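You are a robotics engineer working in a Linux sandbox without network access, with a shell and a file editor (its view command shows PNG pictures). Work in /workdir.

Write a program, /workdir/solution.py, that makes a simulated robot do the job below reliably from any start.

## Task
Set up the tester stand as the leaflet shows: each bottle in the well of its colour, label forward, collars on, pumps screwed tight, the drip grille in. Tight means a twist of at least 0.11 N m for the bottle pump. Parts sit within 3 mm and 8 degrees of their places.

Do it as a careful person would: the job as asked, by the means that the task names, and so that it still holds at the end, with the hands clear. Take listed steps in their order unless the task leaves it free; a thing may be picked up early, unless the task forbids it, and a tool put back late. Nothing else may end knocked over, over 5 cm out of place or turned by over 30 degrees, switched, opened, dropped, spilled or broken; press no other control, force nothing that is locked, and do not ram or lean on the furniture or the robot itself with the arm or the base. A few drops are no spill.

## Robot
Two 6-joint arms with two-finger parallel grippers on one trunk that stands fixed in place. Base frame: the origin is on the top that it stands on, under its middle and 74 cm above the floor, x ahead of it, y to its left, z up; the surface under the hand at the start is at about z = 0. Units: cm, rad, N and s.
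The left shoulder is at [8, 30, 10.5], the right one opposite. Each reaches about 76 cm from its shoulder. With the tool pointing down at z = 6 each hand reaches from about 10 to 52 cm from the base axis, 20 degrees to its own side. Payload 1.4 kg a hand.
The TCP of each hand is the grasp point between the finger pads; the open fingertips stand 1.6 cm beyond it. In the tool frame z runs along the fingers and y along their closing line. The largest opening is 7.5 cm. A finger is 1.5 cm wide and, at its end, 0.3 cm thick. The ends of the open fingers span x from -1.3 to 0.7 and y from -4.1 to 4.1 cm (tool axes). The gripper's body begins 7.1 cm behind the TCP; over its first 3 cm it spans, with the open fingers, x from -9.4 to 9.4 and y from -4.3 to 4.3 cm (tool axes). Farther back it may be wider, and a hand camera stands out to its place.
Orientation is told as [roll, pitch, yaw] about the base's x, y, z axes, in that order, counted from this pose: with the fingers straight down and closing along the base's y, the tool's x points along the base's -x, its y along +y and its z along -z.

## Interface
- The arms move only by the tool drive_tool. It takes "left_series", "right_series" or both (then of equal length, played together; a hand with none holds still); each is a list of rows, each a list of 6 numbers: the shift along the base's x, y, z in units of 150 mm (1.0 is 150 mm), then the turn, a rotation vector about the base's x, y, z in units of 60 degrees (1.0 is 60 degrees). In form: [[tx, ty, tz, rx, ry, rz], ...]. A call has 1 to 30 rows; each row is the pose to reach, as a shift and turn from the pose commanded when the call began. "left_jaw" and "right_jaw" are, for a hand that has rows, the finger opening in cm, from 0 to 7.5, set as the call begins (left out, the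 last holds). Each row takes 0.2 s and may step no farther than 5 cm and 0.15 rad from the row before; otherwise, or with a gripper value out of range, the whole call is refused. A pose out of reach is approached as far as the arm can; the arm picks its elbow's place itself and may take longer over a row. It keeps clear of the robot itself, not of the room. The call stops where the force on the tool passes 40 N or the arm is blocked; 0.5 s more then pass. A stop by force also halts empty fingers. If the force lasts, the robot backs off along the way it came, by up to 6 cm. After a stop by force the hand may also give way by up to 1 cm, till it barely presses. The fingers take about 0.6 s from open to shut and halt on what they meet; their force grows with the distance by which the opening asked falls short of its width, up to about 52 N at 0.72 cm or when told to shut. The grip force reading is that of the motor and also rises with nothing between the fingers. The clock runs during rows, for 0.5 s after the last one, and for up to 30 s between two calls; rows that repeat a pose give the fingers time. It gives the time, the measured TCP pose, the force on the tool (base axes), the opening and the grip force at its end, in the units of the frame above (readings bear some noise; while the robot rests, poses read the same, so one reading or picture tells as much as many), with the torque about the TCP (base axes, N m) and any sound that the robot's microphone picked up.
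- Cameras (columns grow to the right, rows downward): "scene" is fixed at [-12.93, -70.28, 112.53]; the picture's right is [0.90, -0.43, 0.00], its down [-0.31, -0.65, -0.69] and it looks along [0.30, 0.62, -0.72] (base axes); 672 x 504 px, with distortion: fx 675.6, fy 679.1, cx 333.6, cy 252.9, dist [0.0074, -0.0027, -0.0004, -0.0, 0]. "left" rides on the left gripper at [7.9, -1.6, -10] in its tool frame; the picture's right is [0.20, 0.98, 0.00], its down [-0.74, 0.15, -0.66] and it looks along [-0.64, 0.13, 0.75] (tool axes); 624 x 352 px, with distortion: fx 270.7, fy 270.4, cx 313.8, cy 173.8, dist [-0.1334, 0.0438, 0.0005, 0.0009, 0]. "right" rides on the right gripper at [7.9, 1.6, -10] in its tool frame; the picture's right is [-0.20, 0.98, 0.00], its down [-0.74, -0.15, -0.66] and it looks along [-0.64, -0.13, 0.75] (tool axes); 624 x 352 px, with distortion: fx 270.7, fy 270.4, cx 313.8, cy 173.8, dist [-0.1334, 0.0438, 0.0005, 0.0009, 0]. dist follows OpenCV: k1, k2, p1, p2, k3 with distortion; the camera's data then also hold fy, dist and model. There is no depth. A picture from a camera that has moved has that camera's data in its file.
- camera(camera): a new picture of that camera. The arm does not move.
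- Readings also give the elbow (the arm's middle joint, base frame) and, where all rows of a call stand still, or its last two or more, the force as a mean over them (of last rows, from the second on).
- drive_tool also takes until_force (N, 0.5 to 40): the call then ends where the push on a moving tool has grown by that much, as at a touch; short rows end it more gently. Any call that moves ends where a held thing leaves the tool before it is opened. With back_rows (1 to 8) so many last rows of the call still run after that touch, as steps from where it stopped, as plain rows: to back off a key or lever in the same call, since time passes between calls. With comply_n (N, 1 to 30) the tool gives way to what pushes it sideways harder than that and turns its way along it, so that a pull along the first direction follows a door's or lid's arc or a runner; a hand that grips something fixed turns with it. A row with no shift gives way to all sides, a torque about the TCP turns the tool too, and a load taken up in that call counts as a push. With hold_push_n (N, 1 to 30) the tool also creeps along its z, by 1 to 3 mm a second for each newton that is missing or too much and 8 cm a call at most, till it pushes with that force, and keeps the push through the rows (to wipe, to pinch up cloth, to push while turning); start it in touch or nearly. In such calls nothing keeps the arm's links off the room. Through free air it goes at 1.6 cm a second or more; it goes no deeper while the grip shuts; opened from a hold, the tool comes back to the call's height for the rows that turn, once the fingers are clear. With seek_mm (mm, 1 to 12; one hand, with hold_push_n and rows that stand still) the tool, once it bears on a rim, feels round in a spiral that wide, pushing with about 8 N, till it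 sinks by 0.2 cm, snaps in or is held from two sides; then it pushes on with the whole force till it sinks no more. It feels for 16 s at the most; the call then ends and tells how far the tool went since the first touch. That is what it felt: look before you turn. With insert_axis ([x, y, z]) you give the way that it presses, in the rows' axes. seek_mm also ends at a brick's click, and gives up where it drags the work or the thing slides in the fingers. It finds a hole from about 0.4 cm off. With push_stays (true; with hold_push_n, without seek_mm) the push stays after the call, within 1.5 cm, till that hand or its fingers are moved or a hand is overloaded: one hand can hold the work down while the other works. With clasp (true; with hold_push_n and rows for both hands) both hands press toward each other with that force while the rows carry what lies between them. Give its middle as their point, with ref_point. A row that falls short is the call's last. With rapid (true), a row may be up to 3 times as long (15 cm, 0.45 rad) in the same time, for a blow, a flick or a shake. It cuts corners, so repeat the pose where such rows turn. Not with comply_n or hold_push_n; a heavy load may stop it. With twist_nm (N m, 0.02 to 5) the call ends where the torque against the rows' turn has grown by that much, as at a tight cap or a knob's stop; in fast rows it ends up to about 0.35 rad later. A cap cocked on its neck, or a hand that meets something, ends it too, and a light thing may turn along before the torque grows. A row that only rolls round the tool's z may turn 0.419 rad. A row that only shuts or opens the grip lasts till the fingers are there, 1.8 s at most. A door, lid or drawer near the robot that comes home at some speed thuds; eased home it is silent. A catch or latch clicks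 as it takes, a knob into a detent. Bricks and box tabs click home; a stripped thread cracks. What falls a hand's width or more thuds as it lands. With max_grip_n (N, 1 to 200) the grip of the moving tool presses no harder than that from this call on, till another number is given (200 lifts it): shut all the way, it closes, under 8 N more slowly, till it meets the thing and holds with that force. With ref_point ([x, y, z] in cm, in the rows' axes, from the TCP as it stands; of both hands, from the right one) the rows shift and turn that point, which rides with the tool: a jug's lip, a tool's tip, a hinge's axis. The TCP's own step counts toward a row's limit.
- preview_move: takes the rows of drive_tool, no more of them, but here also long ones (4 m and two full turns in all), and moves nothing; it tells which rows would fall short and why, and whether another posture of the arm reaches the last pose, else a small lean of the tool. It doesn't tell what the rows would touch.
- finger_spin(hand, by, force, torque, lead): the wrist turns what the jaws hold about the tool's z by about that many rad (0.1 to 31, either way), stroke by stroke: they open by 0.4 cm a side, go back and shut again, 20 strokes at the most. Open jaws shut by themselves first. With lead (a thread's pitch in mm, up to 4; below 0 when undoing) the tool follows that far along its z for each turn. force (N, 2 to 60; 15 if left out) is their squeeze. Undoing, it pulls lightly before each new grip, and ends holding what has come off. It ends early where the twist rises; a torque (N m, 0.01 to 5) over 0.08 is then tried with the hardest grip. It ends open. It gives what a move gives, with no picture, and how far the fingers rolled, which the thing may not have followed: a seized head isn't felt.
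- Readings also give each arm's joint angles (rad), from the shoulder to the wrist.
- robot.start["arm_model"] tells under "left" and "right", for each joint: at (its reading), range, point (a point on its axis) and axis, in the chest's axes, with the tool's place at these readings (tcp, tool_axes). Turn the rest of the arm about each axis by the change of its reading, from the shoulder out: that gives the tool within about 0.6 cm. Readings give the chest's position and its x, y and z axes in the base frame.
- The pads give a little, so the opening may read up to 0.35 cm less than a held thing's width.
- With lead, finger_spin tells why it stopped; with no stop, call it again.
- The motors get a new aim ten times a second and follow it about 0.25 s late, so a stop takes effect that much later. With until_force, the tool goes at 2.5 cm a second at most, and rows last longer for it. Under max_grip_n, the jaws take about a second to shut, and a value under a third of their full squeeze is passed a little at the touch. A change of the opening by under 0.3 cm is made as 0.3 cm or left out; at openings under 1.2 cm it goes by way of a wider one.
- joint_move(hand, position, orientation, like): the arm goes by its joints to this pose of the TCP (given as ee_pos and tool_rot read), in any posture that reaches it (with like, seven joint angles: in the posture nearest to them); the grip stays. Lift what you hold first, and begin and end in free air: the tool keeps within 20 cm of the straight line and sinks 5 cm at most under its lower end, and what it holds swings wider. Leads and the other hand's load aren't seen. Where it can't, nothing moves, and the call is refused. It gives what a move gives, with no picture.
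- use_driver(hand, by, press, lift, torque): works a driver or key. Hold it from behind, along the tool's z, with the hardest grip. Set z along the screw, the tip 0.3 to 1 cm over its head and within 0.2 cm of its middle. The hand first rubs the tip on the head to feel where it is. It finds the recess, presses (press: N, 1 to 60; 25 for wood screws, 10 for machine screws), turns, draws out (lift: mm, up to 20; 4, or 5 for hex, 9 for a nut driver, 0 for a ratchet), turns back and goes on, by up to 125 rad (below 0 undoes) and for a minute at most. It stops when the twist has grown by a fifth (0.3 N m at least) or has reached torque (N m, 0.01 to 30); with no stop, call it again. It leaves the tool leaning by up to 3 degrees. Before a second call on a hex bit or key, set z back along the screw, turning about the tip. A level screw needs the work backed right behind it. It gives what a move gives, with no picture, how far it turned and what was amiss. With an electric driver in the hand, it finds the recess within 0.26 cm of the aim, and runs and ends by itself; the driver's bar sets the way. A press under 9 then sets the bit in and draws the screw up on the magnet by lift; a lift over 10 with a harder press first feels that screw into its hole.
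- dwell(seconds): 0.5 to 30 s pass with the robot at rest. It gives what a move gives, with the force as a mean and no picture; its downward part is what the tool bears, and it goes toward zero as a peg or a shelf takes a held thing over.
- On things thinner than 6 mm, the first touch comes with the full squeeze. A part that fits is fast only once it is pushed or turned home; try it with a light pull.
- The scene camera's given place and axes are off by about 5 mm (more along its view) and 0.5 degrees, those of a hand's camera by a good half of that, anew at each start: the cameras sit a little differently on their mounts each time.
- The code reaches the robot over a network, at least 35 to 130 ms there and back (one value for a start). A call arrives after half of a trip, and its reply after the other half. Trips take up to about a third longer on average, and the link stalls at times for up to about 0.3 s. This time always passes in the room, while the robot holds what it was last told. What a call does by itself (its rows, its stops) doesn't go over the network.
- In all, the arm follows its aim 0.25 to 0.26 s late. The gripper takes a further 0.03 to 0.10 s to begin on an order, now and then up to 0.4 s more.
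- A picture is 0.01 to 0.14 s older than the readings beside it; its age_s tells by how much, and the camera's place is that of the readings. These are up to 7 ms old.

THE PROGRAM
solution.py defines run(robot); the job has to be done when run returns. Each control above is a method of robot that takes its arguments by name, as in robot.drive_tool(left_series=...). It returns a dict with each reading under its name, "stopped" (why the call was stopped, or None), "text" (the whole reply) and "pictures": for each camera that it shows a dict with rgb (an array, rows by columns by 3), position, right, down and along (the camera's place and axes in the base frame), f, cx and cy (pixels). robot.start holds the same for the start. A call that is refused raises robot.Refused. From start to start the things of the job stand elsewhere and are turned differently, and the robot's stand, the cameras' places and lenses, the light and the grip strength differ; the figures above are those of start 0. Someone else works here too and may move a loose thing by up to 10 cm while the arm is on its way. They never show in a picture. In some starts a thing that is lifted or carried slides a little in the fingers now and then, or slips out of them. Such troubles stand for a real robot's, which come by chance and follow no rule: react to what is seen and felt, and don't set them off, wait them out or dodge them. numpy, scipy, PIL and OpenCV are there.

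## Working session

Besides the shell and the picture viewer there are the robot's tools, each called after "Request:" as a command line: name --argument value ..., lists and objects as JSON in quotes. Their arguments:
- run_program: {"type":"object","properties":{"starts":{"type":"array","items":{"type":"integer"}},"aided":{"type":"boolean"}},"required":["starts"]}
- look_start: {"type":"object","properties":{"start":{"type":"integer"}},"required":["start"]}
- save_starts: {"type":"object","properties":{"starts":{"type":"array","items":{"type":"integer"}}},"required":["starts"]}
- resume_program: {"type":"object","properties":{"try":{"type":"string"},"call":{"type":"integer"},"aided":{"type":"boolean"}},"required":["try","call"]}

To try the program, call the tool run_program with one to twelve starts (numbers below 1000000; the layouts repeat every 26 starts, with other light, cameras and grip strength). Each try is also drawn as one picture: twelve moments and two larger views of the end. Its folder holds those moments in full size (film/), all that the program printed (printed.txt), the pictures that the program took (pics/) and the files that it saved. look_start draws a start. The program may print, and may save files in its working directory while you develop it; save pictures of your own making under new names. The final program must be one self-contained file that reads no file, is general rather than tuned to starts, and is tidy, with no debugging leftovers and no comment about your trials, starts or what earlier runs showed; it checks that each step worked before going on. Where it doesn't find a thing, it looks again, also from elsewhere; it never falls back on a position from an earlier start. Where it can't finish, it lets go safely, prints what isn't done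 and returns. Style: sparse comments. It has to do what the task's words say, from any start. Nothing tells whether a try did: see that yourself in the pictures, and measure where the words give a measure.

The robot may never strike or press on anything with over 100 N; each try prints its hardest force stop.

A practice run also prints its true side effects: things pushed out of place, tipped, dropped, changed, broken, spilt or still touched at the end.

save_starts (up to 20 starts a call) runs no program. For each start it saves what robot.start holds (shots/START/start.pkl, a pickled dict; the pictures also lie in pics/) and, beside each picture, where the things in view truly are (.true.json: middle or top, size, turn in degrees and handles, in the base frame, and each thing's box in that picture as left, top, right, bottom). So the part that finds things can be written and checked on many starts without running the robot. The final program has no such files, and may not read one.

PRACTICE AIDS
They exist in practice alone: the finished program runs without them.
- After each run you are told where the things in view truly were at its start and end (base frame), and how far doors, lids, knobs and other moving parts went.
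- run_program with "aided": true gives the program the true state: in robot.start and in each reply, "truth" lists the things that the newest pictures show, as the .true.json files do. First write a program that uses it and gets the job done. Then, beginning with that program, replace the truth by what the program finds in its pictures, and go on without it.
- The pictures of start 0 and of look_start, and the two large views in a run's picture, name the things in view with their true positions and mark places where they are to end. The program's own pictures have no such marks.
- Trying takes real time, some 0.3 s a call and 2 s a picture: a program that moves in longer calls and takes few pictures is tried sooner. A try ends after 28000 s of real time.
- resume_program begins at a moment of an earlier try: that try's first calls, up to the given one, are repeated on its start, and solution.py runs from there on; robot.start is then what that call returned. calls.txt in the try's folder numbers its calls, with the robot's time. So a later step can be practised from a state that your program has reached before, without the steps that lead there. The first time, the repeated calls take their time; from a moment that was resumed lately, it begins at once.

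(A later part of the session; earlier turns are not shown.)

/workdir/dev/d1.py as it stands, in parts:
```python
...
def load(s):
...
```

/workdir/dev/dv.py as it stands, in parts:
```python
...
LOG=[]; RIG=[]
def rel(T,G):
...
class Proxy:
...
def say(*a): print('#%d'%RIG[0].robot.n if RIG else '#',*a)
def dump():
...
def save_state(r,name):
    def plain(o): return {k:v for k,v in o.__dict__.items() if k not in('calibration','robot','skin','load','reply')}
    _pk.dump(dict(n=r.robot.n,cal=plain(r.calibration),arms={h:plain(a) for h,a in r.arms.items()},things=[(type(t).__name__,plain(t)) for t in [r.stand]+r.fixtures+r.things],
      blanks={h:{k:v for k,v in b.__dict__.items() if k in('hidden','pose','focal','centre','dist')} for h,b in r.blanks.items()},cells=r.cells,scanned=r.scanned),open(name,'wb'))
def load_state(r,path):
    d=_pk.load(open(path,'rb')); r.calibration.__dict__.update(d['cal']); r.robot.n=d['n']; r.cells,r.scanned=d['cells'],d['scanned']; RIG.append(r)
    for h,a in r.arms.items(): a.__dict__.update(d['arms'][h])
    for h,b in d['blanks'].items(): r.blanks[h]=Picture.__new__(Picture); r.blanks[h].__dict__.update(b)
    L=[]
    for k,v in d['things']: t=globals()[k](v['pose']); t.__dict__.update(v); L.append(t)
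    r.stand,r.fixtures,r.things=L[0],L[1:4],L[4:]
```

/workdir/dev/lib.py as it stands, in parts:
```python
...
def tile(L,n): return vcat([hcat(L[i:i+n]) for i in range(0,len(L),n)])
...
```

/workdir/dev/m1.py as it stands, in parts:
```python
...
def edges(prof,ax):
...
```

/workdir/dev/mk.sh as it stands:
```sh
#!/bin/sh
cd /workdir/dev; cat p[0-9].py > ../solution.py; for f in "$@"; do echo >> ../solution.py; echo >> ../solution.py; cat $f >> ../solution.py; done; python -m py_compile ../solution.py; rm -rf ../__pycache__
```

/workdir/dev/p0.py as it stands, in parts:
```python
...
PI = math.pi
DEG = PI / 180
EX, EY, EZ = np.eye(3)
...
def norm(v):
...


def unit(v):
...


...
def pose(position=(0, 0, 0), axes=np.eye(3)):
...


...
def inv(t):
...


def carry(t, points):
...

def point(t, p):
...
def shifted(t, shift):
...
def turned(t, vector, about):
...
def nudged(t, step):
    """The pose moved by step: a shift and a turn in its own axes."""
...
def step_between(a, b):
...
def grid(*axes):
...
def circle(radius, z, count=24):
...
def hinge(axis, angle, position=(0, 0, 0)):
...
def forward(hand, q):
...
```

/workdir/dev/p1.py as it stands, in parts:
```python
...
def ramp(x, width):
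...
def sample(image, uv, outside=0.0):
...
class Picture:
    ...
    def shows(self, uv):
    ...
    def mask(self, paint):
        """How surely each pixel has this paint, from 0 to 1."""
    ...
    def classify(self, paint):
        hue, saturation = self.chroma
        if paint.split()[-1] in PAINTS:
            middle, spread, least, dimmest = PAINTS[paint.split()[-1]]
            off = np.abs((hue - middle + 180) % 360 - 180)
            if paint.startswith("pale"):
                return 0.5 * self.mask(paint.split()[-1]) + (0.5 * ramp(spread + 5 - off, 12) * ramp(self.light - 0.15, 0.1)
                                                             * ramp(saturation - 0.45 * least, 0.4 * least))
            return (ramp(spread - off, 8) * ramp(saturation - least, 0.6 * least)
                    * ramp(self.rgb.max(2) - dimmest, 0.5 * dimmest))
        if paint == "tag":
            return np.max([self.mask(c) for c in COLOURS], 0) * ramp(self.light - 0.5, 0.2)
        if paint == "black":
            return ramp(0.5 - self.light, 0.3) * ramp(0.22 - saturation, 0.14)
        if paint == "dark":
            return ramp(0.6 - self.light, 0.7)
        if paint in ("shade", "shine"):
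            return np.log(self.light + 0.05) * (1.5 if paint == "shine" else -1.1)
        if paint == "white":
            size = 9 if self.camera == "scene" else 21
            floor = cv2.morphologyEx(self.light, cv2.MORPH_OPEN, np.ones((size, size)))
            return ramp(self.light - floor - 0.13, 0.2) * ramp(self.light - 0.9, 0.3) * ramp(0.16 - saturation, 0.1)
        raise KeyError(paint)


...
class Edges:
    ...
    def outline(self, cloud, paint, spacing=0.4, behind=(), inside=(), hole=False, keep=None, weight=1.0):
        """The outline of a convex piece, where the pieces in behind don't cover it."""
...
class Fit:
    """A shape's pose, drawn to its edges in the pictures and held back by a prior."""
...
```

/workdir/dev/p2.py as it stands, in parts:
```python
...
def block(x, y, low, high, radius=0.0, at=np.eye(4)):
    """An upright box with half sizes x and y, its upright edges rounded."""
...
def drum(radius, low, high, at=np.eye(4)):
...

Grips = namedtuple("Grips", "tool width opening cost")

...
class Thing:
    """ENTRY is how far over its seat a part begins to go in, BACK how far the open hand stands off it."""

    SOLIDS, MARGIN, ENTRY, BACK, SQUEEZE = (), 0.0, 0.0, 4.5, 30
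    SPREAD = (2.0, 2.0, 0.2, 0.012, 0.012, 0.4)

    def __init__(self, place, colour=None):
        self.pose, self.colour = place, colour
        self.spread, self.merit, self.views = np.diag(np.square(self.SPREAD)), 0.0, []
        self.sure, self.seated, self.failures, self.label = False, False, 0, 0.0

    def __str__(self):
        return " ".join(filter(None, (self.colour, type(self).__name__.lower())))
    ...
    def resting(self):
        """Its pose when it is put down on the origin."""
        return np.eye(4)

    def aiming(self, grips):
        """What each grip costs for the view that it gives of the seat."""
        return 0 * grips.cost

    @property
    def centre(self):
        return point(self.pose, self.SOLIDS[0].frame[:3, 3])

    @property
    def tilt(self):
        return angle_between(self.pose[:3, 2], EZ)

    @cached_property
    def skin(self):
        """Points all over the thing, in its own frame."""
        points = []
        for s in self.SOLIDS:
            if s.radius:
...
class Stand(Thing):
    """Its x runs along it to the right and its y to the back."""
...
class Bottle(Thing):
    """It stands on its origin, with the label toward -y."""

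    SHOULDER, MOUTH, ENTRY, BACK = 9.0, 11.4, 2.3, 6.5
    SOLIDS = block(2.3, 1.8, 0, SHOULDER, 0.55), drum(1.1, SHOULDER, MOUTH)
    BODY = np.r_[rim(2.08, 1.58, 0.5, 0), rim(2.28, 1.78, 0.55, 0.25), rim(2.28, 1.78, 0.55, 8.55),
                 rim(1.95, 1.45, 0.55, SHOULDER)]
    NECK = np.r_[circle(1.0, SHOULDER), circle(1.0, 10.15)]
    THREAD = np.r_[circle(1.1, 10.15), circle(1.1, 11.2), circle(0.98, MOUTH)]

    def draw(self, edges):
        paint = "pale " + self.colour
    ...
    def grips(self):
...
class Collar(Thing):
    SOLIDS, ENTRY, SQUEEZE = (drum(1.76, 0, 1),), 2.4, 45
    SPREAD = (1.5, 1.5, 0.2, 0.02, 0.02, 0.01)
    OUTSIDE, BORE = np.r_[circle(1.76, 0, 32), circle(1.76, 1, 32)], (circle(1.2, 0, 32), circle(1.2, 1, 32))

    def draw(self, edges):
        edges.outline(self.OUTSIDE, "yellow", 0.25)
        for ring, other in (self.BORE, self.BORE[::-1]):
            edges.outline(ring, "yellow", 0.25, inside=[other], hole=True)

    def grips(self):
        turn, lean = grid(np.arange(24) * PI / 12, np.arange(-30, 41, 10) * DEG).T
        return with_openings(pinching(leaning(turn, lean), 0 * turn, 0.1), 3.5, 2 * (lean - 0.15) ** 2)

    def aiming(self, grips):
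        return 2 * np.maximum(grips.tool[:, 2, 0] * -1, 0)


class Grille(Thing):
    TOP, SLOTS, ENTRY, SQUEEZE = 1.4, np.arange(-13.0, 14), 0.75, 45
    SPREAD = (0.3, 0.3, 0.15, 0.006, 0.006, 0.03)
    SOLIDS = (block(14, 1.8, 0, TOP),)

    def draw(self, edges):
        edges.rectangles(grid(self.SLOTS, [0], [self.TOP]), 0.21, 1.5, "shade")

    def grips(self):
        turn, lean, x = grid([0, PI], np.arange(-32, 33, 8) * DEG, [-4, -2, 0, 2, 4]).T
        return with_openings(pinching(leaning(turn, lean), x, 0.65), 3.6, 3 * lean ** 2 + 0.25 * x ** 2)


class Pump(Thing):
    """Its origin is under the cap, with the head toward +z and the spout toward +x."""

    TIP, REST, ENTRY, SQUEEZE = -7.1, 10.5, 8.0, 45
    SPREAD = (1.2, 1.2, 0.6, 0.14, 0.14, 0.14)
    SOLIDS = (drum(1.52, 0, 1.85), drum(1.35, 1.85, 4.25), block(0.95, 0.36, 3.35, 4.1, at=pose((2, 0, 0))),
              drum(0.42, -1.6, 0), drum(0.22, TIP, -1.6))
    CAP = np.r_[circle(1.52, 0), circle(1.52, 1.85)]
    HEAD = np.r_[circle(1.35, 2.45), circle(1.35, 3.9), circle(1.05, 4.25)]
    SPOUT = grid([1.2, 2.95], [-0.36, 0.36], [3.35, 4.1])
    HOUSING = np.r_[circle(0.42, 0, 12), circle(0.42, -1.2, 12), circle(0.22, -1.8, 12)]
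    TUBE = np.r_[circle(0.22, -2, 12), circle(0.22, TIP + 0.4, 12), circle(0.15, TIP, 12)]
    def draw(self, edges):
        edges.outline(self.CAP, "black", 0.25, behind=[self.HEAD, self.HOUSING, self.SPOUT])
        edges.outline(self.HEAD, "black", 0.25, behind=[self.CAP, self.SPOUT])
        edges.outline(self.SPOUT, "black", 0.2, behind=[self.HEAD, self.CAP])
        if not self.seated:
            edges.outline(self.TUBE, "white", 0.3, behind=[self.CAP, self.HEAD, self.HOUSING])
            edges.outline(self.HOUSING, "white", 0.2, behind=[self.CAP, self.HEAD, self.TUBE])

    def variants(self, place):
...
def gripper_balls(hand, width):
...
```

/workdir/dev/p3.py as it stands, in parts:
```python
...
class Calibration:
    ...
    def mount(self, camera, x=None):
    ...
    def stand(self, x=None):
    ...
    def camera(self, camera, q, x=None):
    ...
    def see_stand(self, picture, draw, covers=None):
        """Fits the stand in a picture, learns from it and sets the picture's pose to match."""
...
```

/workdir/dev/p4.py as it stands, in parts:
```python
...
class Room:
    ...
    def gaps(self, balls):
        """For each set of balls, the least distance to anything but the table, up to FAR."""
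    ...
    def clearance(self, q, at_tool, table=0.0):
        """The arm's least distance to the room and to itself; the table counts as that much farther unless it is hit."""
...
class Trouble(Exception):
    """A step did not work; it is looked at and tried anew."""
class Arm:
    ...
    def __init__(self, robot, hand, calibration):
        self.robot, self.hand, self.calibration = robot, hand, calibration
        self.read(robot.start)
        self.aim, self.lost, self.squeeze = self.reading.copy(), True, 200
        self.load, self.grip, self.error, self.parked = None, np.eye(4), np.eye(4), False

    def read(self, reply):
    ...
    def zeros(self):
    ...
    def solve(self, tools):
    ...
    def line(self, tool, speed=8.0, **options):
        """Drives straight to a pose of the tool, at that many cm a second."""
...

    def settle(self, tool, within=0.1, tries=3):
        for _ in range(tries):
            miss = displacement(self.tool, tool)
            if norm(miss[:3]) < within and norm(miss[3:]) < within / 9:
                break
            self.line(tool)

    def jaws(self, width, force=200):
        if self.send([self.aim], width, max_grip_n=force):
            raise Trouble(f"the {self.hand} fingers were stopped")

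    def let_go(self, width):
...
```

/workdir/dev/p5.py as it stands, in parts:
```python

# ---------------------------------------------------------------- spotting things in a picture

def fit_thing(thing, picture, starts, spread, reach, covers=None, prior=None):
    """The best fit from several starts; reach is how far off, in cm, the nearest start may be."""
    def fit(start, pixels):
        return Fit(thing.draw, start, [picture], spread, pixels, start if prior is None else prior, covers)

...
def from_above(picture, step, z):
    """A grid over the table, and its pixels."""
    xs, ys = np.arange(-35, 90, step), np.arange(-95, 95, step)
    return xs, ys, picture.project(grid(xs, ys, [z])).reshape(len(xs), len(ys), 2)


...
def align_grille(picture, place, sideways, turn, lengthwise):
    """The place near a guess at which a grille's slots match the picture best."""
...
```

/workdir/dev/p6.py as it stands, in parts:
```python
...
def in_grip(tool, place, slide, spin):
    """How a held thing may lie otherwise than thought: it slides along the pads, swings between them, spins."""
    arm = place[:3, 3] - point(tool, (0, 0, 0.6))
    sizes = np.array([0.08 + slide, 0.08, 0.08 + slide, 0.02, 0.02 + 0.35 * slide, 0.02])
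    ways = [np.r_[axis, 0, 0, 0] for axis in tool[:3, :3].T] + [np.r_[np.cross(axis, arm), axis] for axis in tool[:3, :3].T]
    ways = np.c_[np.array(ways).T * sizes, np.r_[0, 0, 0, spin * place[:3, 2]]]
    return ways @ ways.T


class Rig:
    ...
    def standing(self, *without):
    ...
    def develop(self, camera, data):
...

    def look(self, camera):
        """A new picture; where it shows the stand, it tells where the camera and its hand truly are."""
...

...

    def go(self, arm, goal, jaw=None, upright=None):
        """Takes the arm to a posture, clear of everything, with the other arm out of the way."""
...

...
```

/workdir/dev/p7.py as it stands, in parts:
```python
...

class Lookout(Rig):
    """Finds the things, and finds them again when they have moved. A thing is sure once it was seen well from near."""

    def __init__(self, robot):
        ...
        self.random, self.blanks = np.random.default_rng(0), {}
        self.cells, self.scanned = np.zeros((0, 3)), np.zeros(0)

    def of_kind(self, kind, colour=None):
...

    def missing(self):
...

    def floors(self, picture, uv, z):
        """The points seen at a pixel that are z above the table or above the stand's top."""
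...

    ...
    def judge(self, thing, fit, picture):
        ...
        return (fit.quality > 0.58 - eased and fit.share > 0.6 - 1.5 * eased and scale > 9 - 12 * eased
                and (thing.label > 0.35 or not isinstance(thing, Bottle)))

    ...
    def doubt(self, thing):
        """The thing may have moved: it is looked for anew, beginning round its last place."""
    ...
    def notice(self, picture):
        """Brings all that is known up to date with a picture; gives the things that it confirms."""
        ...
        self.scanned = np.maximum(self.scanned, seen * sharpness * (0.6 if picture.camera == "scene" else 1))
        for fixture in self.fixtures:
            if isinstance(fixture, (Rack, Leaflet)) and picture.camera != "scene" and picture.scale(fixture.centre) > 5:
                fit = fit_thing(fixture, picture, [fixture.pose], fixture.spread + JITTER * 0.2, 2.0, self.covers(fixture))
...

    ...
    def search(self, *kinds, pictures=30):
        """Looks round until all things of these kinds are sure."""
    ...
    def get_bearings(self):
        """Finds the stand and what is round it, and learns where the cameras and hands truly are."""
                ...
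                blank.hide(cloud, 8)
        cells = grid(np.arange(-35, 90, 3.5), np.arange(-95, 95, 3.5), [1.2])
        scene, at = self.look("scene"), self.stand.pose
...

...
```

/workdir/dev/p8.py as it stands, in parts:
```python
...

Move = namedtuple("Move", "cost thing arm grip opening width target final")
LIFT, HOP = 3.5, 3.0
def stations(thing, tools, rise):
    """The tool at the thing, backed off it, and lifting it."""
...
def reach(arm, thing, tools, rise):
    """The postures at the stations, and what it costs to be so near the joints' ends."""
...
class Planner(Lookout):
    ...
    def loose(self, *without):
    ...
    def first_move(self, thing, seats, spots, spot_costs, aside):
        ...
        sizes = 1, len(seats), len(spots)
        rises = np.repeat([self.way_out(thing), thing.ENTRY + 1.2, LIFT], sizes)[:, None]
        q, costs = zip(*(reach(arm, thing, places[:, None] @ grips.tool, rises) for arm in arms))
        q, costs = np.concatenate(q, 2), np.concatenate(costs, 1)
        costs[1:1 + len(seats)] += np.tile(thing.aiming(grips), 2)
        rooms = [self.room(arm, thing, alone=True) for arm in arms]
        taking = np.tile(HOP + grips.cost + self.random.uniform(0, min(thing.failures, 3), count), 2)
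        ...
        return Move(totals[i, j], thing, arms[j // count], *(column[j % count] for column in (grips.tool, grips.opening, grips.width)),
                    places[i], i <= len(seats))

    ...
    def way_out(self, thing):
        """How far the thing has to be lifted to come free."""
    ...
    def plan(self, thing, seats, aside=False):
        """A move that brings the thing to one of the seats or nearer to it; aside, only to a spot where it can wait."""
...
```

```bash
cd /workdir/dev && python - <<'E'
s=open('p2.py').read()
s=s.replace('''
    def aiming(self, grips):
        """What each grip costs for the view that it gives of the seat."""
        return 0 * grips.cost
''','')
s=s.replace('''3.5, 2 * (lean - 0.15) ** 2)

    def aiming(self, grips):
        return 2 * np.maximum(grips.tool[:, 2, 0] * -1, 0)
''','''3.5, 3.5 * lean ** 2)
''')
s=s.replace('''    """ENTRY is how far over its seat a part begins to go in, BACK how far the open hand stands off it."""

    SOLIDS, MARGIN, ENTRY, BACK, SQUEEZE = (), 0.0, 0.0, 4.5, 30
''','''    """A part goes to its seat through GATES and is let go at the height RELEASE over it; the open hand stands BACK from it."""

    SOLIDS, GATES, MARGIN, RELEASE, BACK, SQUEEZE = (), (), 0.0, -0.3, 4.5, 45
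''')
s=s.replace('''Grips = namedtuple(''','''# the heights over the seat at which a part meets an opening and at which it is surely in, and the play that it has there
Gate = namedtuple("Gate", "entry inside play")
Grips = namedtuple(''')
s=s.replace("SHOULDER, MOUTH, ENTRY, BACK = 9.0, 11.4, 2.3, 6.5","SHOULDER, MOUTH, GATES, BACK = 9.0, 11.4, (Gate(2.3, 1.3, 0.3),), 6.5")
s=s.replace("SOLIDS, ENTRY, SQUEEZE = (drum(1.76, 0, 1),), 2.4, 45","SOLIDS, GATES, RELEASE = (drum(1.76, 0, 1),), (Gate(2.4, 1.55, 0.2),), 0.25")
s=s.replace("TOP, SLOTS, ENTRY, SQUEEZE = 1.4, np.arange(-13.0, 14), 0.75, 45","TOP, SLOTS, GATES = 1.4, np.arange(-13.0, 14), (Gate(0.75, -0.3, 0.22),)")
s=s.replace("TIP, REST, ENTRY, SQUEEZE = -7.1, 10.5, 8.0, 45","TIP, REST, GATES = -7.1, 10.5, (Gate(8.0, 4.8, 0.6), Gate(0.9, -0.2, 0.22))")
s=s.replace('''            edges.outline(self.TUBE, "white", 0.3, behind=[self.CAP, self.HEAD, self.HOUSING])
            edges.outline(self.HOUSING, "white", 0.2, behind=[self.CAP, self.HEAD, self.TUBE])
''','''            paint = "white" if self.tilt > 0.9 else "slender"
            edges.outline(self.TUBE, paint, 0.3, behind=[self.CAP, self.HEAD, self.HOUSING])
            edges.outline(self.HOUSING, paint, 0.2, behind=[self.CAP, self.HEAD, self.TUBE])
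''')
s=s.replace('''    @property
    def tilt(self):''','''    @property
    def hover(self):
        return self.GATES[0].entry + 1.2

    @property
    def tilt(self):''')
open('p2.py','w').write(s)

s=open('p1.py').read()
s=s.replace('''        raise KeyError(paint)
''','''        if paint == "slender":
            around = cv2.medianBlur(np.clip(120 * self.light, 0, 255).astype(np.uint8), 37) / 120
            return ramp(np.abs(self.light - around) - 0.05, 0.08) * ramp(0.2 - saturation, 0.1) * ramp(self.light - 0.3, 0.15)
        if paint == "table":
            return ramp(0.3 - np.abs(self.light - 1.02), 0.1) * ramp(0.11 - saturation, 0.04)
        raise KeyError(paint)
''')
open('p1.py','w').write(s)

s=open('p8.py').read()
s=s.replace("        costs[1:1 + len(seats)] += np.tile(thing.aiming(grips), 2)\n","")
s=s.replace("thing.ENTRY + 1.2","thing.hover")
s=s.replace("places[i], i <= len(seats))","inv(self.stand.pose) @ places[i], i <= len(seats))")
s=s.replace('''Move = namedtuple(''','''# grip is the tool's pose in the thing's frame, target the thing's pose in the stand's frame
Move = namedtuple(''')
open('p8.py','w').write(s)

s=open('p4.py').read()
a=s.index('    def settle('); b=s.index('    def jaws(')
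s=s[:a]+'''    def miss(self, tool, marks):
        """How far the worst of some points of the tool is from where that pose has it; height counts less."""
        return norm((carry(self.tool, marks) - carry(tool, marks)) * (1, 1, 0.4)).max()

    def settle(self, tool, within, marks=np.outer([-6, 1], EZ), tries=4):
        for _ in range(tries):
            if self.miss(tool, marks) < within:
                break
            self.line(tool)

'''+s[b:]
s=s.replace("self.aim, self.lost, self.squeeze = self.reading.copy(), True, 200","self.aim, self.lost, self.sharp = self.reading.copy(), True, 1.0")
open('p4.py','w').write(s)

s=open('p6.py').read()
a=s.index('    def look(self, camera):'); b=s.index('    def go(self')
s=s[:a]+'''    def look(self, camera, bottle=None):
        """A new picture; where it shows the stand, or that seated bottle, it tells where the camera and its hand truly are."""
        picture, arm = self.develop(camera, self.robot.camera(camera=camera)["pictures"][camera]), self.arms.get(camera)
        placed = self.stand and self.calibration.see_stand(picture, self.stand.draw, self.covers(self.stand))
        if placed:
            shift, self.stand.pose = self.calibration.stand() @ inv(self.stand.pose), self.calibration.stand()
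            for thing in self.standing(self.stand):
                thing.pose = shift @ thing.pose
        if arm:
            picture.pose = picture.pose if placed else arm.error @ picture.pose
            if bottle:
                fit = Fit(bottle.draw, bottle.pose, [picture], np.repeat([0.15 if placed else 0.4, 0.012], 3), (12, 7, 4, 2, 2),
                          covers=self.covers(bottle))
                if fit.quality > 0.35 and fit.support > 12:
                    picture.pose = shifted(picture.pose, (bottle.pose - fit.pose)[:3] @ (0, 0, 10.5, 1))
            picture.tool = picture.pose @ inv(self.calibration.mount(camera))
            arm.error = picture.tool @ inv(forward(camera, arm.q))
        return picture

    def see_load(self, arm, picture):
        """Finds how the held thing lies in the hand, where it may have slid or swung; tells whether it was seen there."""
        thing, tool = arm.load, picture.tool
        thing.pose = tool @ arm.grip

        def fit(start, reaches):
            start = align_grille(picture, start, 0.3, 0, 2) if isinstance(thing, Grille) else start
            return Fit(thing.draw, start, [picture], in_grip(tool, start, 0.25, 0.08 * isinstance(thing, Pump)), reaches)

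        best = fit(thing.pose, (8, 5, 3, 2, 2))
        if best.quality < 0.9 * arm.sharp:
            swing, down = min(0.45, 3 / norm(thing.skin).max()), np.cross(tool[:3, 1], np.cross(tool[:3, 1], EZ))
            starts = [shifted(turned(thing.pose, swing * share * tool[:3, 1], point(tool, (0, 0, 0.6))), slide * down)
                      for share, slide in grid([-1, -0.5, 0, 0.5, 1], [0, 0.8, 1.6][:1 + 2 * isinstance(thing, Bottle)])]
            other = max((fit(start, (12, 7, 4, 3, 2)) for start in starts), key=lambda fit: fit.support)
            best = other if other.support > 1.1 * best.support else best
        if best.quality < 0.25 or best.support < 8:
            return False
        arm.grip, arm.sharp, thing.pose = inv(tool) @ best.pose, max(best.quality, 0.5), best.pose
        return True

'''+s[b:]
s=s.replace("np.r_[0, 0, 0, spin * place[:3, 2]]]","np.r_[0, 0, 0, (spin + 0.002) * place[:3, 2]]]")
open('p6.py','w').write(s)

s=open('p7.py').read()
s=s.replace('''        self.cells, self.scanned = np.zeros((0, 3)), np.zeros(0)
''','''        self.cells, self.scanned, self.bare = np.zeros((0, 3)), np.zeros(0), 0.0
''')
s=s.replace('''    def floors(self''','''    def is_bare(self, points):
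        """Whether the table itself has been seen all round under points."""
        bare = cv2.erode(cv2.morphologyEx(self.bare, cv2.MORPH_CLOSE, np.ones((5, 5))), np.ones((5, 5)))
        return sample(bare, (points[..., :2] - AREA[0])[..., ::-1]) > 0.7

    def floors(self''')
s=s.replace('''and (thing.label > 0.35 or not isinstance(thing, Bottle)))''','''and (thing.label > LEGIBLE or len(thing.views) > 2 or not isinstance(thing, Bottle)))''')
s=s.replace('''

class Lookout(Rig):''','''LEGIBLE = 0.35


class Lookout(Rig):''',1)
s=s.replace('''        for fixture in self.fixtures:
            if isinstance(fixture, (Rack''','''        xs, ys, uv = from_above(picture, 1.0, 0.0)
        hidden = self.covers().block(eye, grid(xs, ys, [0])).reshape(uv.shape[:2]) | ~picture.shows(uv)
        self.bare = np.maximum(self.bare, sample(picture.mask("table"), uv) * ~hidden, dtype=np.float32)
        for fixture in self.fixtures:
            if isinstance(fixture, (Rack''')
s=s.replace("cells = grid(np.arange(-35, 90, 3.5), np.arange(-95, 95, 3.5), [1.2])","cells = grid(*(np.arange(*ends, 3.5) for ends in AREA.T), [1.2])")
open('p7.py','w').write(s)
s=open('p5.py').read()
s=s.replace("    xs, ys = np.arange(-35, 90, step), np.arange(-95, 95, step)\n","    xs, ys = (np.arange(*ends, step) for ends in AREA.T)\n")
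s=s.replace('''spotting things in a picture

''','''spotting things in a picture

AREA = np.array([(-35, -95), (90, 95)])


''',1)
open('p5.py','w').write(s)
E
grep -n "LEGIBLE" -B2 -A2 p7.py | head -20
cat > p9.py <<'E'


# ---------------------------------------------------------------- taking things and putting them in place

# where an opening is tried for, in units of its play: along the camera's view, and across it
BESIDE = ((0, 0), (0, 0), (1, 0), (-1, 0), (0, 1), (0, -1), (2, 0), (-2, 0))


def levelled(place, axes):
    """The place, turned about the vertical so that it matches those axes best."""
    match = axes[:2, :2] @ place[:2, :2].T
    return turned(place, math.atan2(match[1, 0] - match[0, 1], np.trace(match)) * EZ, place[:3, 3])


class Hands(Planner):
    def back_off(self, arm, distance):
        arm.line(arm.tool @ pose((0, 0, -distance)))

    def pick(self, move):
        arm, thing = move.arm, move.thing
        self.go(arm, arm.solve(stations(thing, thing.pose @ move.grip, 0)[1])[0], move.opening)
        for back in (1.8, 0):
            planned = thing.pose
            if thing not in self.notice(self.look(arm.hand)):
                raise Trouble(f"the {thing} is not seen where it was")
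            room = self.room(arm, thing)
            room.ground = self.level(thing) - 0.2
            q, cost = reach(arm, thing, inv(arm.error) @ thing.pose[None] @ move.grip, LIFT)
            if thing.pose[:3, 0] @ planned[:3, 0] < 0.9 and not isinstance(thing, Collar):
                raise Trouble(f"the {thing} lies otherwise than it seemed")
            if arm.solve(thing.pose @ move.grip)[1] < 0.01 or room.clearance(q[0], gripper_balls(arm.hand, move.opening), 1)[0] < -0.05:
                raise Trouble(f"the {thing} can't be taken as planned")
            arm.line(thing.pose @ move.grip @ pose((0, 0, -back)), 6)
        arm.settle(thing.pose @ move.grip, 0.2, tries=2)
        arm.jaws(0, thing.SQUEEZE)
        if abs(arm.width - move.width) > 0.45:
            width = arm.width
            arm.let_go(move.opening)
            self.back_off(arm, thing.BACK)
            self.doubt(thing)
            raise Trouble(f"the fingers closed to {width:.1f} cm on the {thing}")
        arm.load, arm.grip, arm.sharp = thing, inv(arm.tool) @ thing.pose, 0.7
        arm.line(shifted(arm.tool, self.way_out(thing) * EZ))
        self.see_load(arm, self.look(arm.hand))

    def height(self, arm, seat):
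        return (arm.tool @ arm.grip - seat)[2, 3]

    def hover(self, arm, target, bottle, height, within):
        """Holds the load that high over its target, as the hand's camera sees both; gives the target in the base frame."""
        thing = arm.load
        lowest = thing.skin[thing.skin[:, 2] < thing.skin[:, 2].min() + 0.01] if height > 4 or not bottle else circle(1.2, 0, 4)
        for k in range(4):
            if not self.see_load(arm, self.look(arm.hand, bottle)):
                raise Trouble(f"the {thing} is not seen in the hand")
            seat = levelled(self.stand.pose @ target, thing.pose) if bottle else self.stand.pose @ target
            tool, marks = shifted(seat, height * EZ) @ inv(arm.grip), carry(arm.grip, np.r_[lowest, [4 * EZ]])
            if arm.miss(tool, marks) < within * (1 + 0.25 * k):
                break
            arm.settle(tool, 0.7 * within, marks)
        return seat

    def sink(self, arm, seat, height):
        """Lowers the load step by step; tells whether it got there without being held up."""
        start = self.height(arm, seat)
        for level in np.linspace(start, height, 2 + int((start - height) / 1.5))[1:]:
            arm.line(shifted(seat, level * EZ) @ inv(arm.grip), 3, free=False)
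            if self.height(arm, seat) > max(level, -0.05) + 0.42:
                return False
        return True

    def insert(self, arm, target, bottle):
        """Takes the load through each opening on the way to its seat; where it is held up, lifts it and tries beside."""
        thing, seat = arm.load, self.stand.pose @ target
        for gate in thing.GATES:
            along = unit(-arm.tool[:3, 0] * (1, 1, 0) + arm.tool[:3, 2] * (1, 1, 0)) @ self.stand.pose[:3, :3]
            for ahead, across in BESIDE:
                arm.line(shifted(seat, (gate.entry + 0.5) * EZ) @ inv(arm.grip), 4)
                offset = gate.play * (ahead * along + across * np.cross(EZ, along))
                seat = self.hover(arm, shifted(target, offset), bottle, gate.entry + 0.4, 0.5 * gate.play)
                if self.sink(arm, seat, gate.inside):
                    break
            else:
                arm.line(shifted(seat, thing.hover * EZ) @ inv(arm.grip), 4)
                raise Trouble(f"the {thing} doesn't go in")
        if gate.inside > thing.RELEASE + 0.2:
            self.sink(arm, seat, thing.RELEASE)
        return seat

    def put(self, move, bottle):
        """Brings the load to the move's target, a seat or a spot on the table, and lets it go there."""
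        arm, thing, grip = move.arm, move.thing, move.arm.grip
        above = shifted(self.stand.pose @ move.target, (thing.hover if move.final else LIFT) * EZ)
        upright = (grip[:3, 2], max(thing.tilt, 0.2) + 0.3) if isinstance(thing, Bottle) else None
        self.go(arm, arm.solve(above @ inv(grip))[0], upright=upright)
        picture = self.look(arm.hand, bottle)
        self.see_load(arm, picture)
        slid = step_between(grip, arm.grip)
        if norm(slid[:3]) > 0.8 or norm(slid[3:]) > 0.15:
            raise Trouble(f"the {thing} has slid in the fingers")
        if move.final:
            place = self.insert(arm, move.target, bottle)
        else:
            self.notice(picture)
            place = self.stand.pose @ move.target
            if self.gaps(thing, place[None], self.standing())[0] < 0.5:
                raise Trouble(f"the spot for the {thing} is taken")
            self.sink(arm, place, -0.8)
        thing.pose, thing.spread = place, np.diag(np.square(thing.SPREAD)) / 8
        arm.let_go(move.opening)
        self.back_off(arm, thing.BACK)
        return self.look(arm.hand, bottle)
E
cat > pa.py <<'E'


# ---------------------------------------------------------------- the job

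ORDER = Grille, Bottle, Collar, Pump


class Job(Hands):
    def seated(self, kind):
        return [thing for thing in self.of_kind(kind) if thing.seated]

    def on_bottle(self, bottle, kind):
        return next((thing for thing in self.seated(kind) if norm((thing.pose - bottle.pose)[:2, 3]) < 3), None)

    def seats(self, thing):
        """The thing's places in the finished stand that are still empty."""
        if isinstance(thing, Grille):
            places = hinge(2, np.array([0, PI]), Stand.TROUGH)
        elif isinstance(thing, Bottle):
            places = pose(Stand.WELLS[[self.stand.colours.index(thing.colour)]])
        else:
            taken = [point(inv(self.stand.pose), other.centre) for other in self.seated(type(thing))]
            places = np.concatenate([hinge(2, np.arange(24) * PI / 12, well + (Pump.REST if isinstance(thing, Pump) else Bottle.SHOULDER) * EZ)
                                     for well in Stand.WELLS if all(abs(other[0] - well[0]) > 3 for other in taken)])
        return self.stand.pose @ places

    def due(self):
        """The kind of thing that the leaflet wants next."""
        return next((kind for kind in ORDER if len(self.seated(kind)) < (1 if kind is Grille else 4)), None)

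    def move_for(self, thing):
        unread = isinstance(thing, Bottle) and thing.label < LEGIBLE
        return self.plan(thing, self.seats(thing), aside=unread or not isinstance(thing, self.due()))

    def choose(self):
        """The cheapest move for a thing that is due, else for a thing that is in its way."""
        things = [thing for thing in self.loose() if isinstance(thing, self.due()) and thing.sure]
        tried = list(things)
        while things:
            moves = [move for move in map(self.move_for, things) if move]
            if moves:
                return min(moves, key=lambda move: move.cost)
            needed = [(thing, np.r_[[thing.pose], self.seats(thing)[::6] if isinstance(thing, self.due()) else [thing.pose]]) for thing in things]
            for near in (0.4, 3.0):
                things = [other for other in self.loose(*tried) if other.sure
                          and any(self.gaps(thing, places, [other]).min() < near for thing, places in needed)]
                if things:
                    break
            tried += things
        return None

    def confirm(self, thing, picture):
        """Tells whether the picture shows the thing in its seat; if not, follows it to where it is."""
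        seat, thing.seated = thing.pose, True
        starts = [nudged(seat, np.r_[0, 0, z, tilt, 0]) for z, tilt in [(0, (0, 0))] + [(thing.GATES[-1].entry, tilt[:2]) for tilt in circle(0.15, 0, 4)]]
        if isinstance(thing, Grille):
            starts = [align_grille(picture, start, 0.3, 0, 2) for start in starts[:1]]
        fits = [Fit(thing.draw, start, [picture], (0.4, 0.4, 0.5, 0.1, 0.1, 0.1), (10, 6, 3, 2, 2), covers=self.covers(thing)) for start in starts]
        fit = max(fits, key=lambda fit: fit.support * (1.15 if fit is fits[0] else 1))
        off = carry(fit.pose, thing.skin[thing.skin[:, 2] >= 0]) - carry(levelled(seat, fit.pose) if isinstance(thing, (Collar, Pump)) else seat, thing.skin[thing.skin[:, 2] >= 0])
        self.last = fit, off
        if fit.quality < 0.3:
            self.doubt(thing)
        elif np.abs(off[:, 2]).max() > 0.45 or norm(off[:, :2].mean(0)) > 0.5:
            thing.pose, thing.seated = fit.pose, False
        return thing.seated

    def deliver(self, thing):
        move = self.move_for(thing) or self.plan(thing, self.seats(thing), aside=True)
        if not move:
            raise Trouble(f"there is no place for the {thing} as it is held")
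        place = self.stand.pose @ move.target
        bottle = None
        if move.final and isinstance(thing, (Collar, Pump)):
            bottle = min(self.seated(Bottle), key=lambda bottle: norm((bottle.pose - place)[:2, 3]))
        picture = self.put(move, bottle)
        if not move.final:
            if thing not in self.notice(picture) or (isinstance(thing, Bottle) and thing.label < LEGIBLE):
                self.doubt(thing)
            return
        offset = (thing.pose - self.stand.pose @ move.target)[:3, 3]
        thing.pose = shifted(thing.pose, -offset)
        if not self.confirm(thing, picture):
            raise Trouble(f"the {thing} is not in its seat")

    def step(self):
        """Takes the next thing, or puts down the one that is held."""
        self.subject = next((arm.load for arm in self.arms.values() if arm.load), None)
        if self.subject:
            return self.deliver(self.subject)
        self.search(*ORDER, pictures=12)
        move = self.choose()
        if not move:
            raise Trouble(f"no {self.due().__name__.lower()} can be taken")
        self.subject = move.thing
        self.pick(move)

    def recover(self):
        if self.subject:
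            self.subject.failures += 1
        for arm in self.arms.values():
            if arm.load and arm.width < 1.2:
                thing, arm.load = arm.load, None
                self.doubt(thing)
E
sed -i 's/p\[0-9\].py/p[0-9a-c].py/' mk.sh lib.py
cat >> dv.py <<'E'
def extra(a): return [l for l in a.reply['text'].split('\n') if not l.startswith(('left','right','time','chest'))]
def wrapm(cls,name,pre=None,post=None):
    f=getattr(cls,name)
    def g(self,*a,**k):
        c=pre(self,*a,**k) if pre else None
        o=f(self,*a,**k)
        if post: post(self,o,c,*a,**k)
        return o
    setattr(cls,name,g)
def desc(m): return '%s %s cost %.1f lean %.0f open %.1f %s'%(m.thing,m.arm.hand,m.cost,math.asin(-m.grip[2,0])/DEG,m.opening,'FINAL' if m.final else 'spot %s'%m.target[:2,3].round())
wrapm(Hands,'pick',lambda s,m:say('PICK',desc(m),m.thing.pose[:3,3].round(),'t %.0f'%s.robot.t),lambda s,o,c,m:say('  held w %.2f q %.2f'%(m.arm.width,m.arm.sharp),rel(inv(m.arm.grip),m.grip)))
wrapm(Hands,'put',lambda s,m,b:say('PUT',desc(m),'t %.0f'%s.robot.t))
wrapm(Rig,'see_load',lambda s,a,p:a.grip,lambda s,o,g,a,p:(not o or norm(step_between(g,a.grip)*(1,1,1,9,9,9))>.45) and say('  load',o,'q %.2f'%a.sharp,rel(a.grip,g)))
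wrapm(Hands,'hover',None,lambda s,o,c,a,t,b,h,w:say('  hover',rel(a.tool@a.grip,shifted(o,h*EZ)),'S' if LOG[-1]['stand'] else '','err',rel(a.tool,forward(a.hand,a.q))))
wrapm(Hands,'sink',None,lambda s,o,c,a,seat,h:say('  sink %.1f'%h,o,rel(a.tool@a.grip,seat),a.reply[a.hand+'_contact_force']))
wrapm(Job,'confirm',None,lambda s,o,c,t,p:say('  CONFIRM',t,o,'q %.2f'%s.last[0].quality,s.last[1].mean(0).round(2),'dz %.2f'%abs(s.last[1][:,2]).max()))
wrapm(Lookout,'doubt',lambda s,t:say('  doubt',t,t.pose[:3,3].round()))
def steps(r,n,until=lambda:False):
    for _ in range(n):
        if until() or not r.due(): break
        try: r.step()
        except Trouble as e: say('TROUBLE',e,[x for a in r.arms.values() for x in extra(a)]); r.recover()
E
sed -i 's/cells=r.cells,scanned=r.scanned/cells=r.cells,scanned=r.scanned,bare=r.bare/; s/RIG.append(r)$/RIG.append(r); r.bare=d.get("bare",0.)/' dv.py
cat > e5.py <<'E'
def run(robot):
    r=Job(Proxy(robot))
    try:
        r.get_bearings(); r.search(*ORDER); say('survey',r.robot.t,[(k.__name__,c) for k,c in r.missing()]); save_state(r,'s0.pkl')
        steps(r,45,lambda:len(r.seated(Pump))>1)
    except Exception: print(_tb.format_exc()[-900:])
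    dump()
E
./mk.sh dv.py e5.py
cat > o1.py <<'E'
from lib import *
import sys
exec(open('dv.py').read().split('def extra')[0])
class Fake:
    def __init__(s,st): s.start=pickle.load(open('/workdir/shots/%d/start.pkl'%st,'rb')); s.Refused=Exception
r=Job(Proxy(Fake(4))); load_state(r,'/workdir/runs/007_start4/s0.pkl'); r.bare=np.ones((125,190),np.float32)
for t in r.things:
    t0=time.time(); m=r.plan(t,r.seats(t)); print(t,m and (round(m.cost,1),m.arm.hand,m.final,m.target[:3,3].round()),'%.1fs'%(time.time()-t0))
t0=time.time(); m=r.plan(t,r.seats(t),True); print(t,m and (round(m.cost,1),m.arm.hand,m.final,m.target[:3,3].round()),'%.1fs'%(time.time()-t0))
E
python o1.py
```

```text
4-
5-JITTER = np.diag(np.square([0.25, 0.25, 0.18, 0.012, 0.012, 0.02]))
6:LEGIBLE = 0.35
7-
8-
--
80-        eased = 0.04 * min(len(thing.views), 3)
81-        return (fit.quality > 0.58 - eased and fit.share > 0.6 - 1.5 * eased and scale > 9 - 12 * eased
82:                and (thing.label > LEGIBLE or len(thing.views) > 2 or not isinstance(thing, Bottle)))
83-
84-    def discover(self, picture, kind, colour):
pump (np.float64(3.8), 'right', np.True_, array([-12.,   3.,  11.])) 0.1s
pink bottle (np.float64(5.0), 'right', np.True_, array([12.,  3.,  1.])) 0.0s
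collar (np.float64(3.9), 'right', np.True_, array([ 4.,  3., 10.])) 0.2s
collar (np.float64(4.0), 'right', np.True_, array([ 4.,  3., 10.])) 0.2s
collar (np.float64(4.2), 'right', np.True_, array([-12.,   3.,  10.])) 0.2s
grille None 1.8s
green bottle (np.float64(7.6), 'right', np.True_, array([4., 3., 1.])) 0.0s
pump (np.float64(3.5), 'right', np.True_, array([-12.,   3.,  11.])) 0.1s
pump (np.float64(10.0), 'right', np.True_, array([-4.,  3., 11.])) 1.6s
pump (np.float64(3.4), 'right', np.True_, array([-12.,   3.,  11.])) 0.1s
blue bottle (np.float64(3.9), 'right', np.True_, array([-12.,   3.,   1.])) 0.1s
orange bottle (np.float64(4.5), 'right', np.True_, array([-4.,  3.,  1.])) 0.1s
collar (np.float64(6.6), 'right', np.True_, array([-4.,  3., 10.])) 0.3s
collar (np.float64(11.0), 'right', np.False_, array([ 26., -35.,   0.])) 0.8s
```

```bash
cd /workdir; ls; ls dev; wc -l dev/*.py; cat dev/mk.sh
```

```text
dev
pics
runs
shots
solution.py
start0
a1.py
a2.py
a3.py
a4.py
a4b.py
a5.py
a6.py
ba0.py
c1.py
cal.pkl
cal2.pkl
col.py
d1.py
d2.py
dv.py
e1.py
e2.py
e3.py
e4.py
e5.py
f1.py
f2.py
fix.pkl
g1.py
k1.py
k2.py
kin0.py
lib.py
m1.py
m2.py
m3.py
m4.py
m5.py
mk.sh
mont.py
o1.py
p0.py
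p1.py
p2.py
p3.py
p4.py
p5.py
p6.py
p7.py
p8.py
p9.py
pa.py
s1.py
s2.py
s3.py
stands.pkl
t1.py
t2.py
tr.py
u.py
v.py
x0.py
x1.py
    15 dev/a1.py
    42 dev/a2.py
    20 dev/a3.py
    32 dev/a4.py
    32 dev/a4b.py
    11 dev/a5.py
    13 dev/a6.py
    34 dev/ba0.py
    26 dev/c1.py
    23 dev/col.py
    22 dev/d1.py
    41 dev/d2.py
    60 dev/dv.py
   101 dev/e1.py
     7 dev/e2.py
    43 dev/e3.py
    28 dev/e4.py
     7 dev/e5.py
    10 dev/f1.py
    49 dev/f2.py
    20 dev/g1.py
     9 dev/k1.py
    14 dev/k2.py
    19 dev/kin0.py
    42 dev/lib.py
    22 dev/m1.py
    29 dev/m2.py
    19 dev/m3.py
    25 dev/m4.py
    11 dev/m5.py
    15 dev/mont.py
     9 dev/o1.py
   190 dev/p0.py
   304 dev/p1.py
   304 dev/p2.py
   118 dev/p3.py
   237 dev/p4.py
   159 dev/p5.py
   137 dev/p6.py
   286 dev/p7.py
   130 dev/p8.py
   112 dev/p9.py
   104 dev/pa.py
    18 dev/s1.py
    41 dev/s2.py
    12 dev/s3.py
    17 dev/t1.py
    40 dev/t2.py
    19 dev/tr.py
    43 dev/u.py
    25 dev/v.py
    22 dev/x0.py
    25 dev/x1.py
  3193 total
#!/bin/sh
cd /workdir/dev; cat p[0-9a-c].py > ../solution.py; for f in "$@"; do echo >> ../solution.py; echo >> ../solution.py; cat $f >> ../solution.py; done; python -m py_compile ../solution.py; rm -rf ../__pycache__
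```

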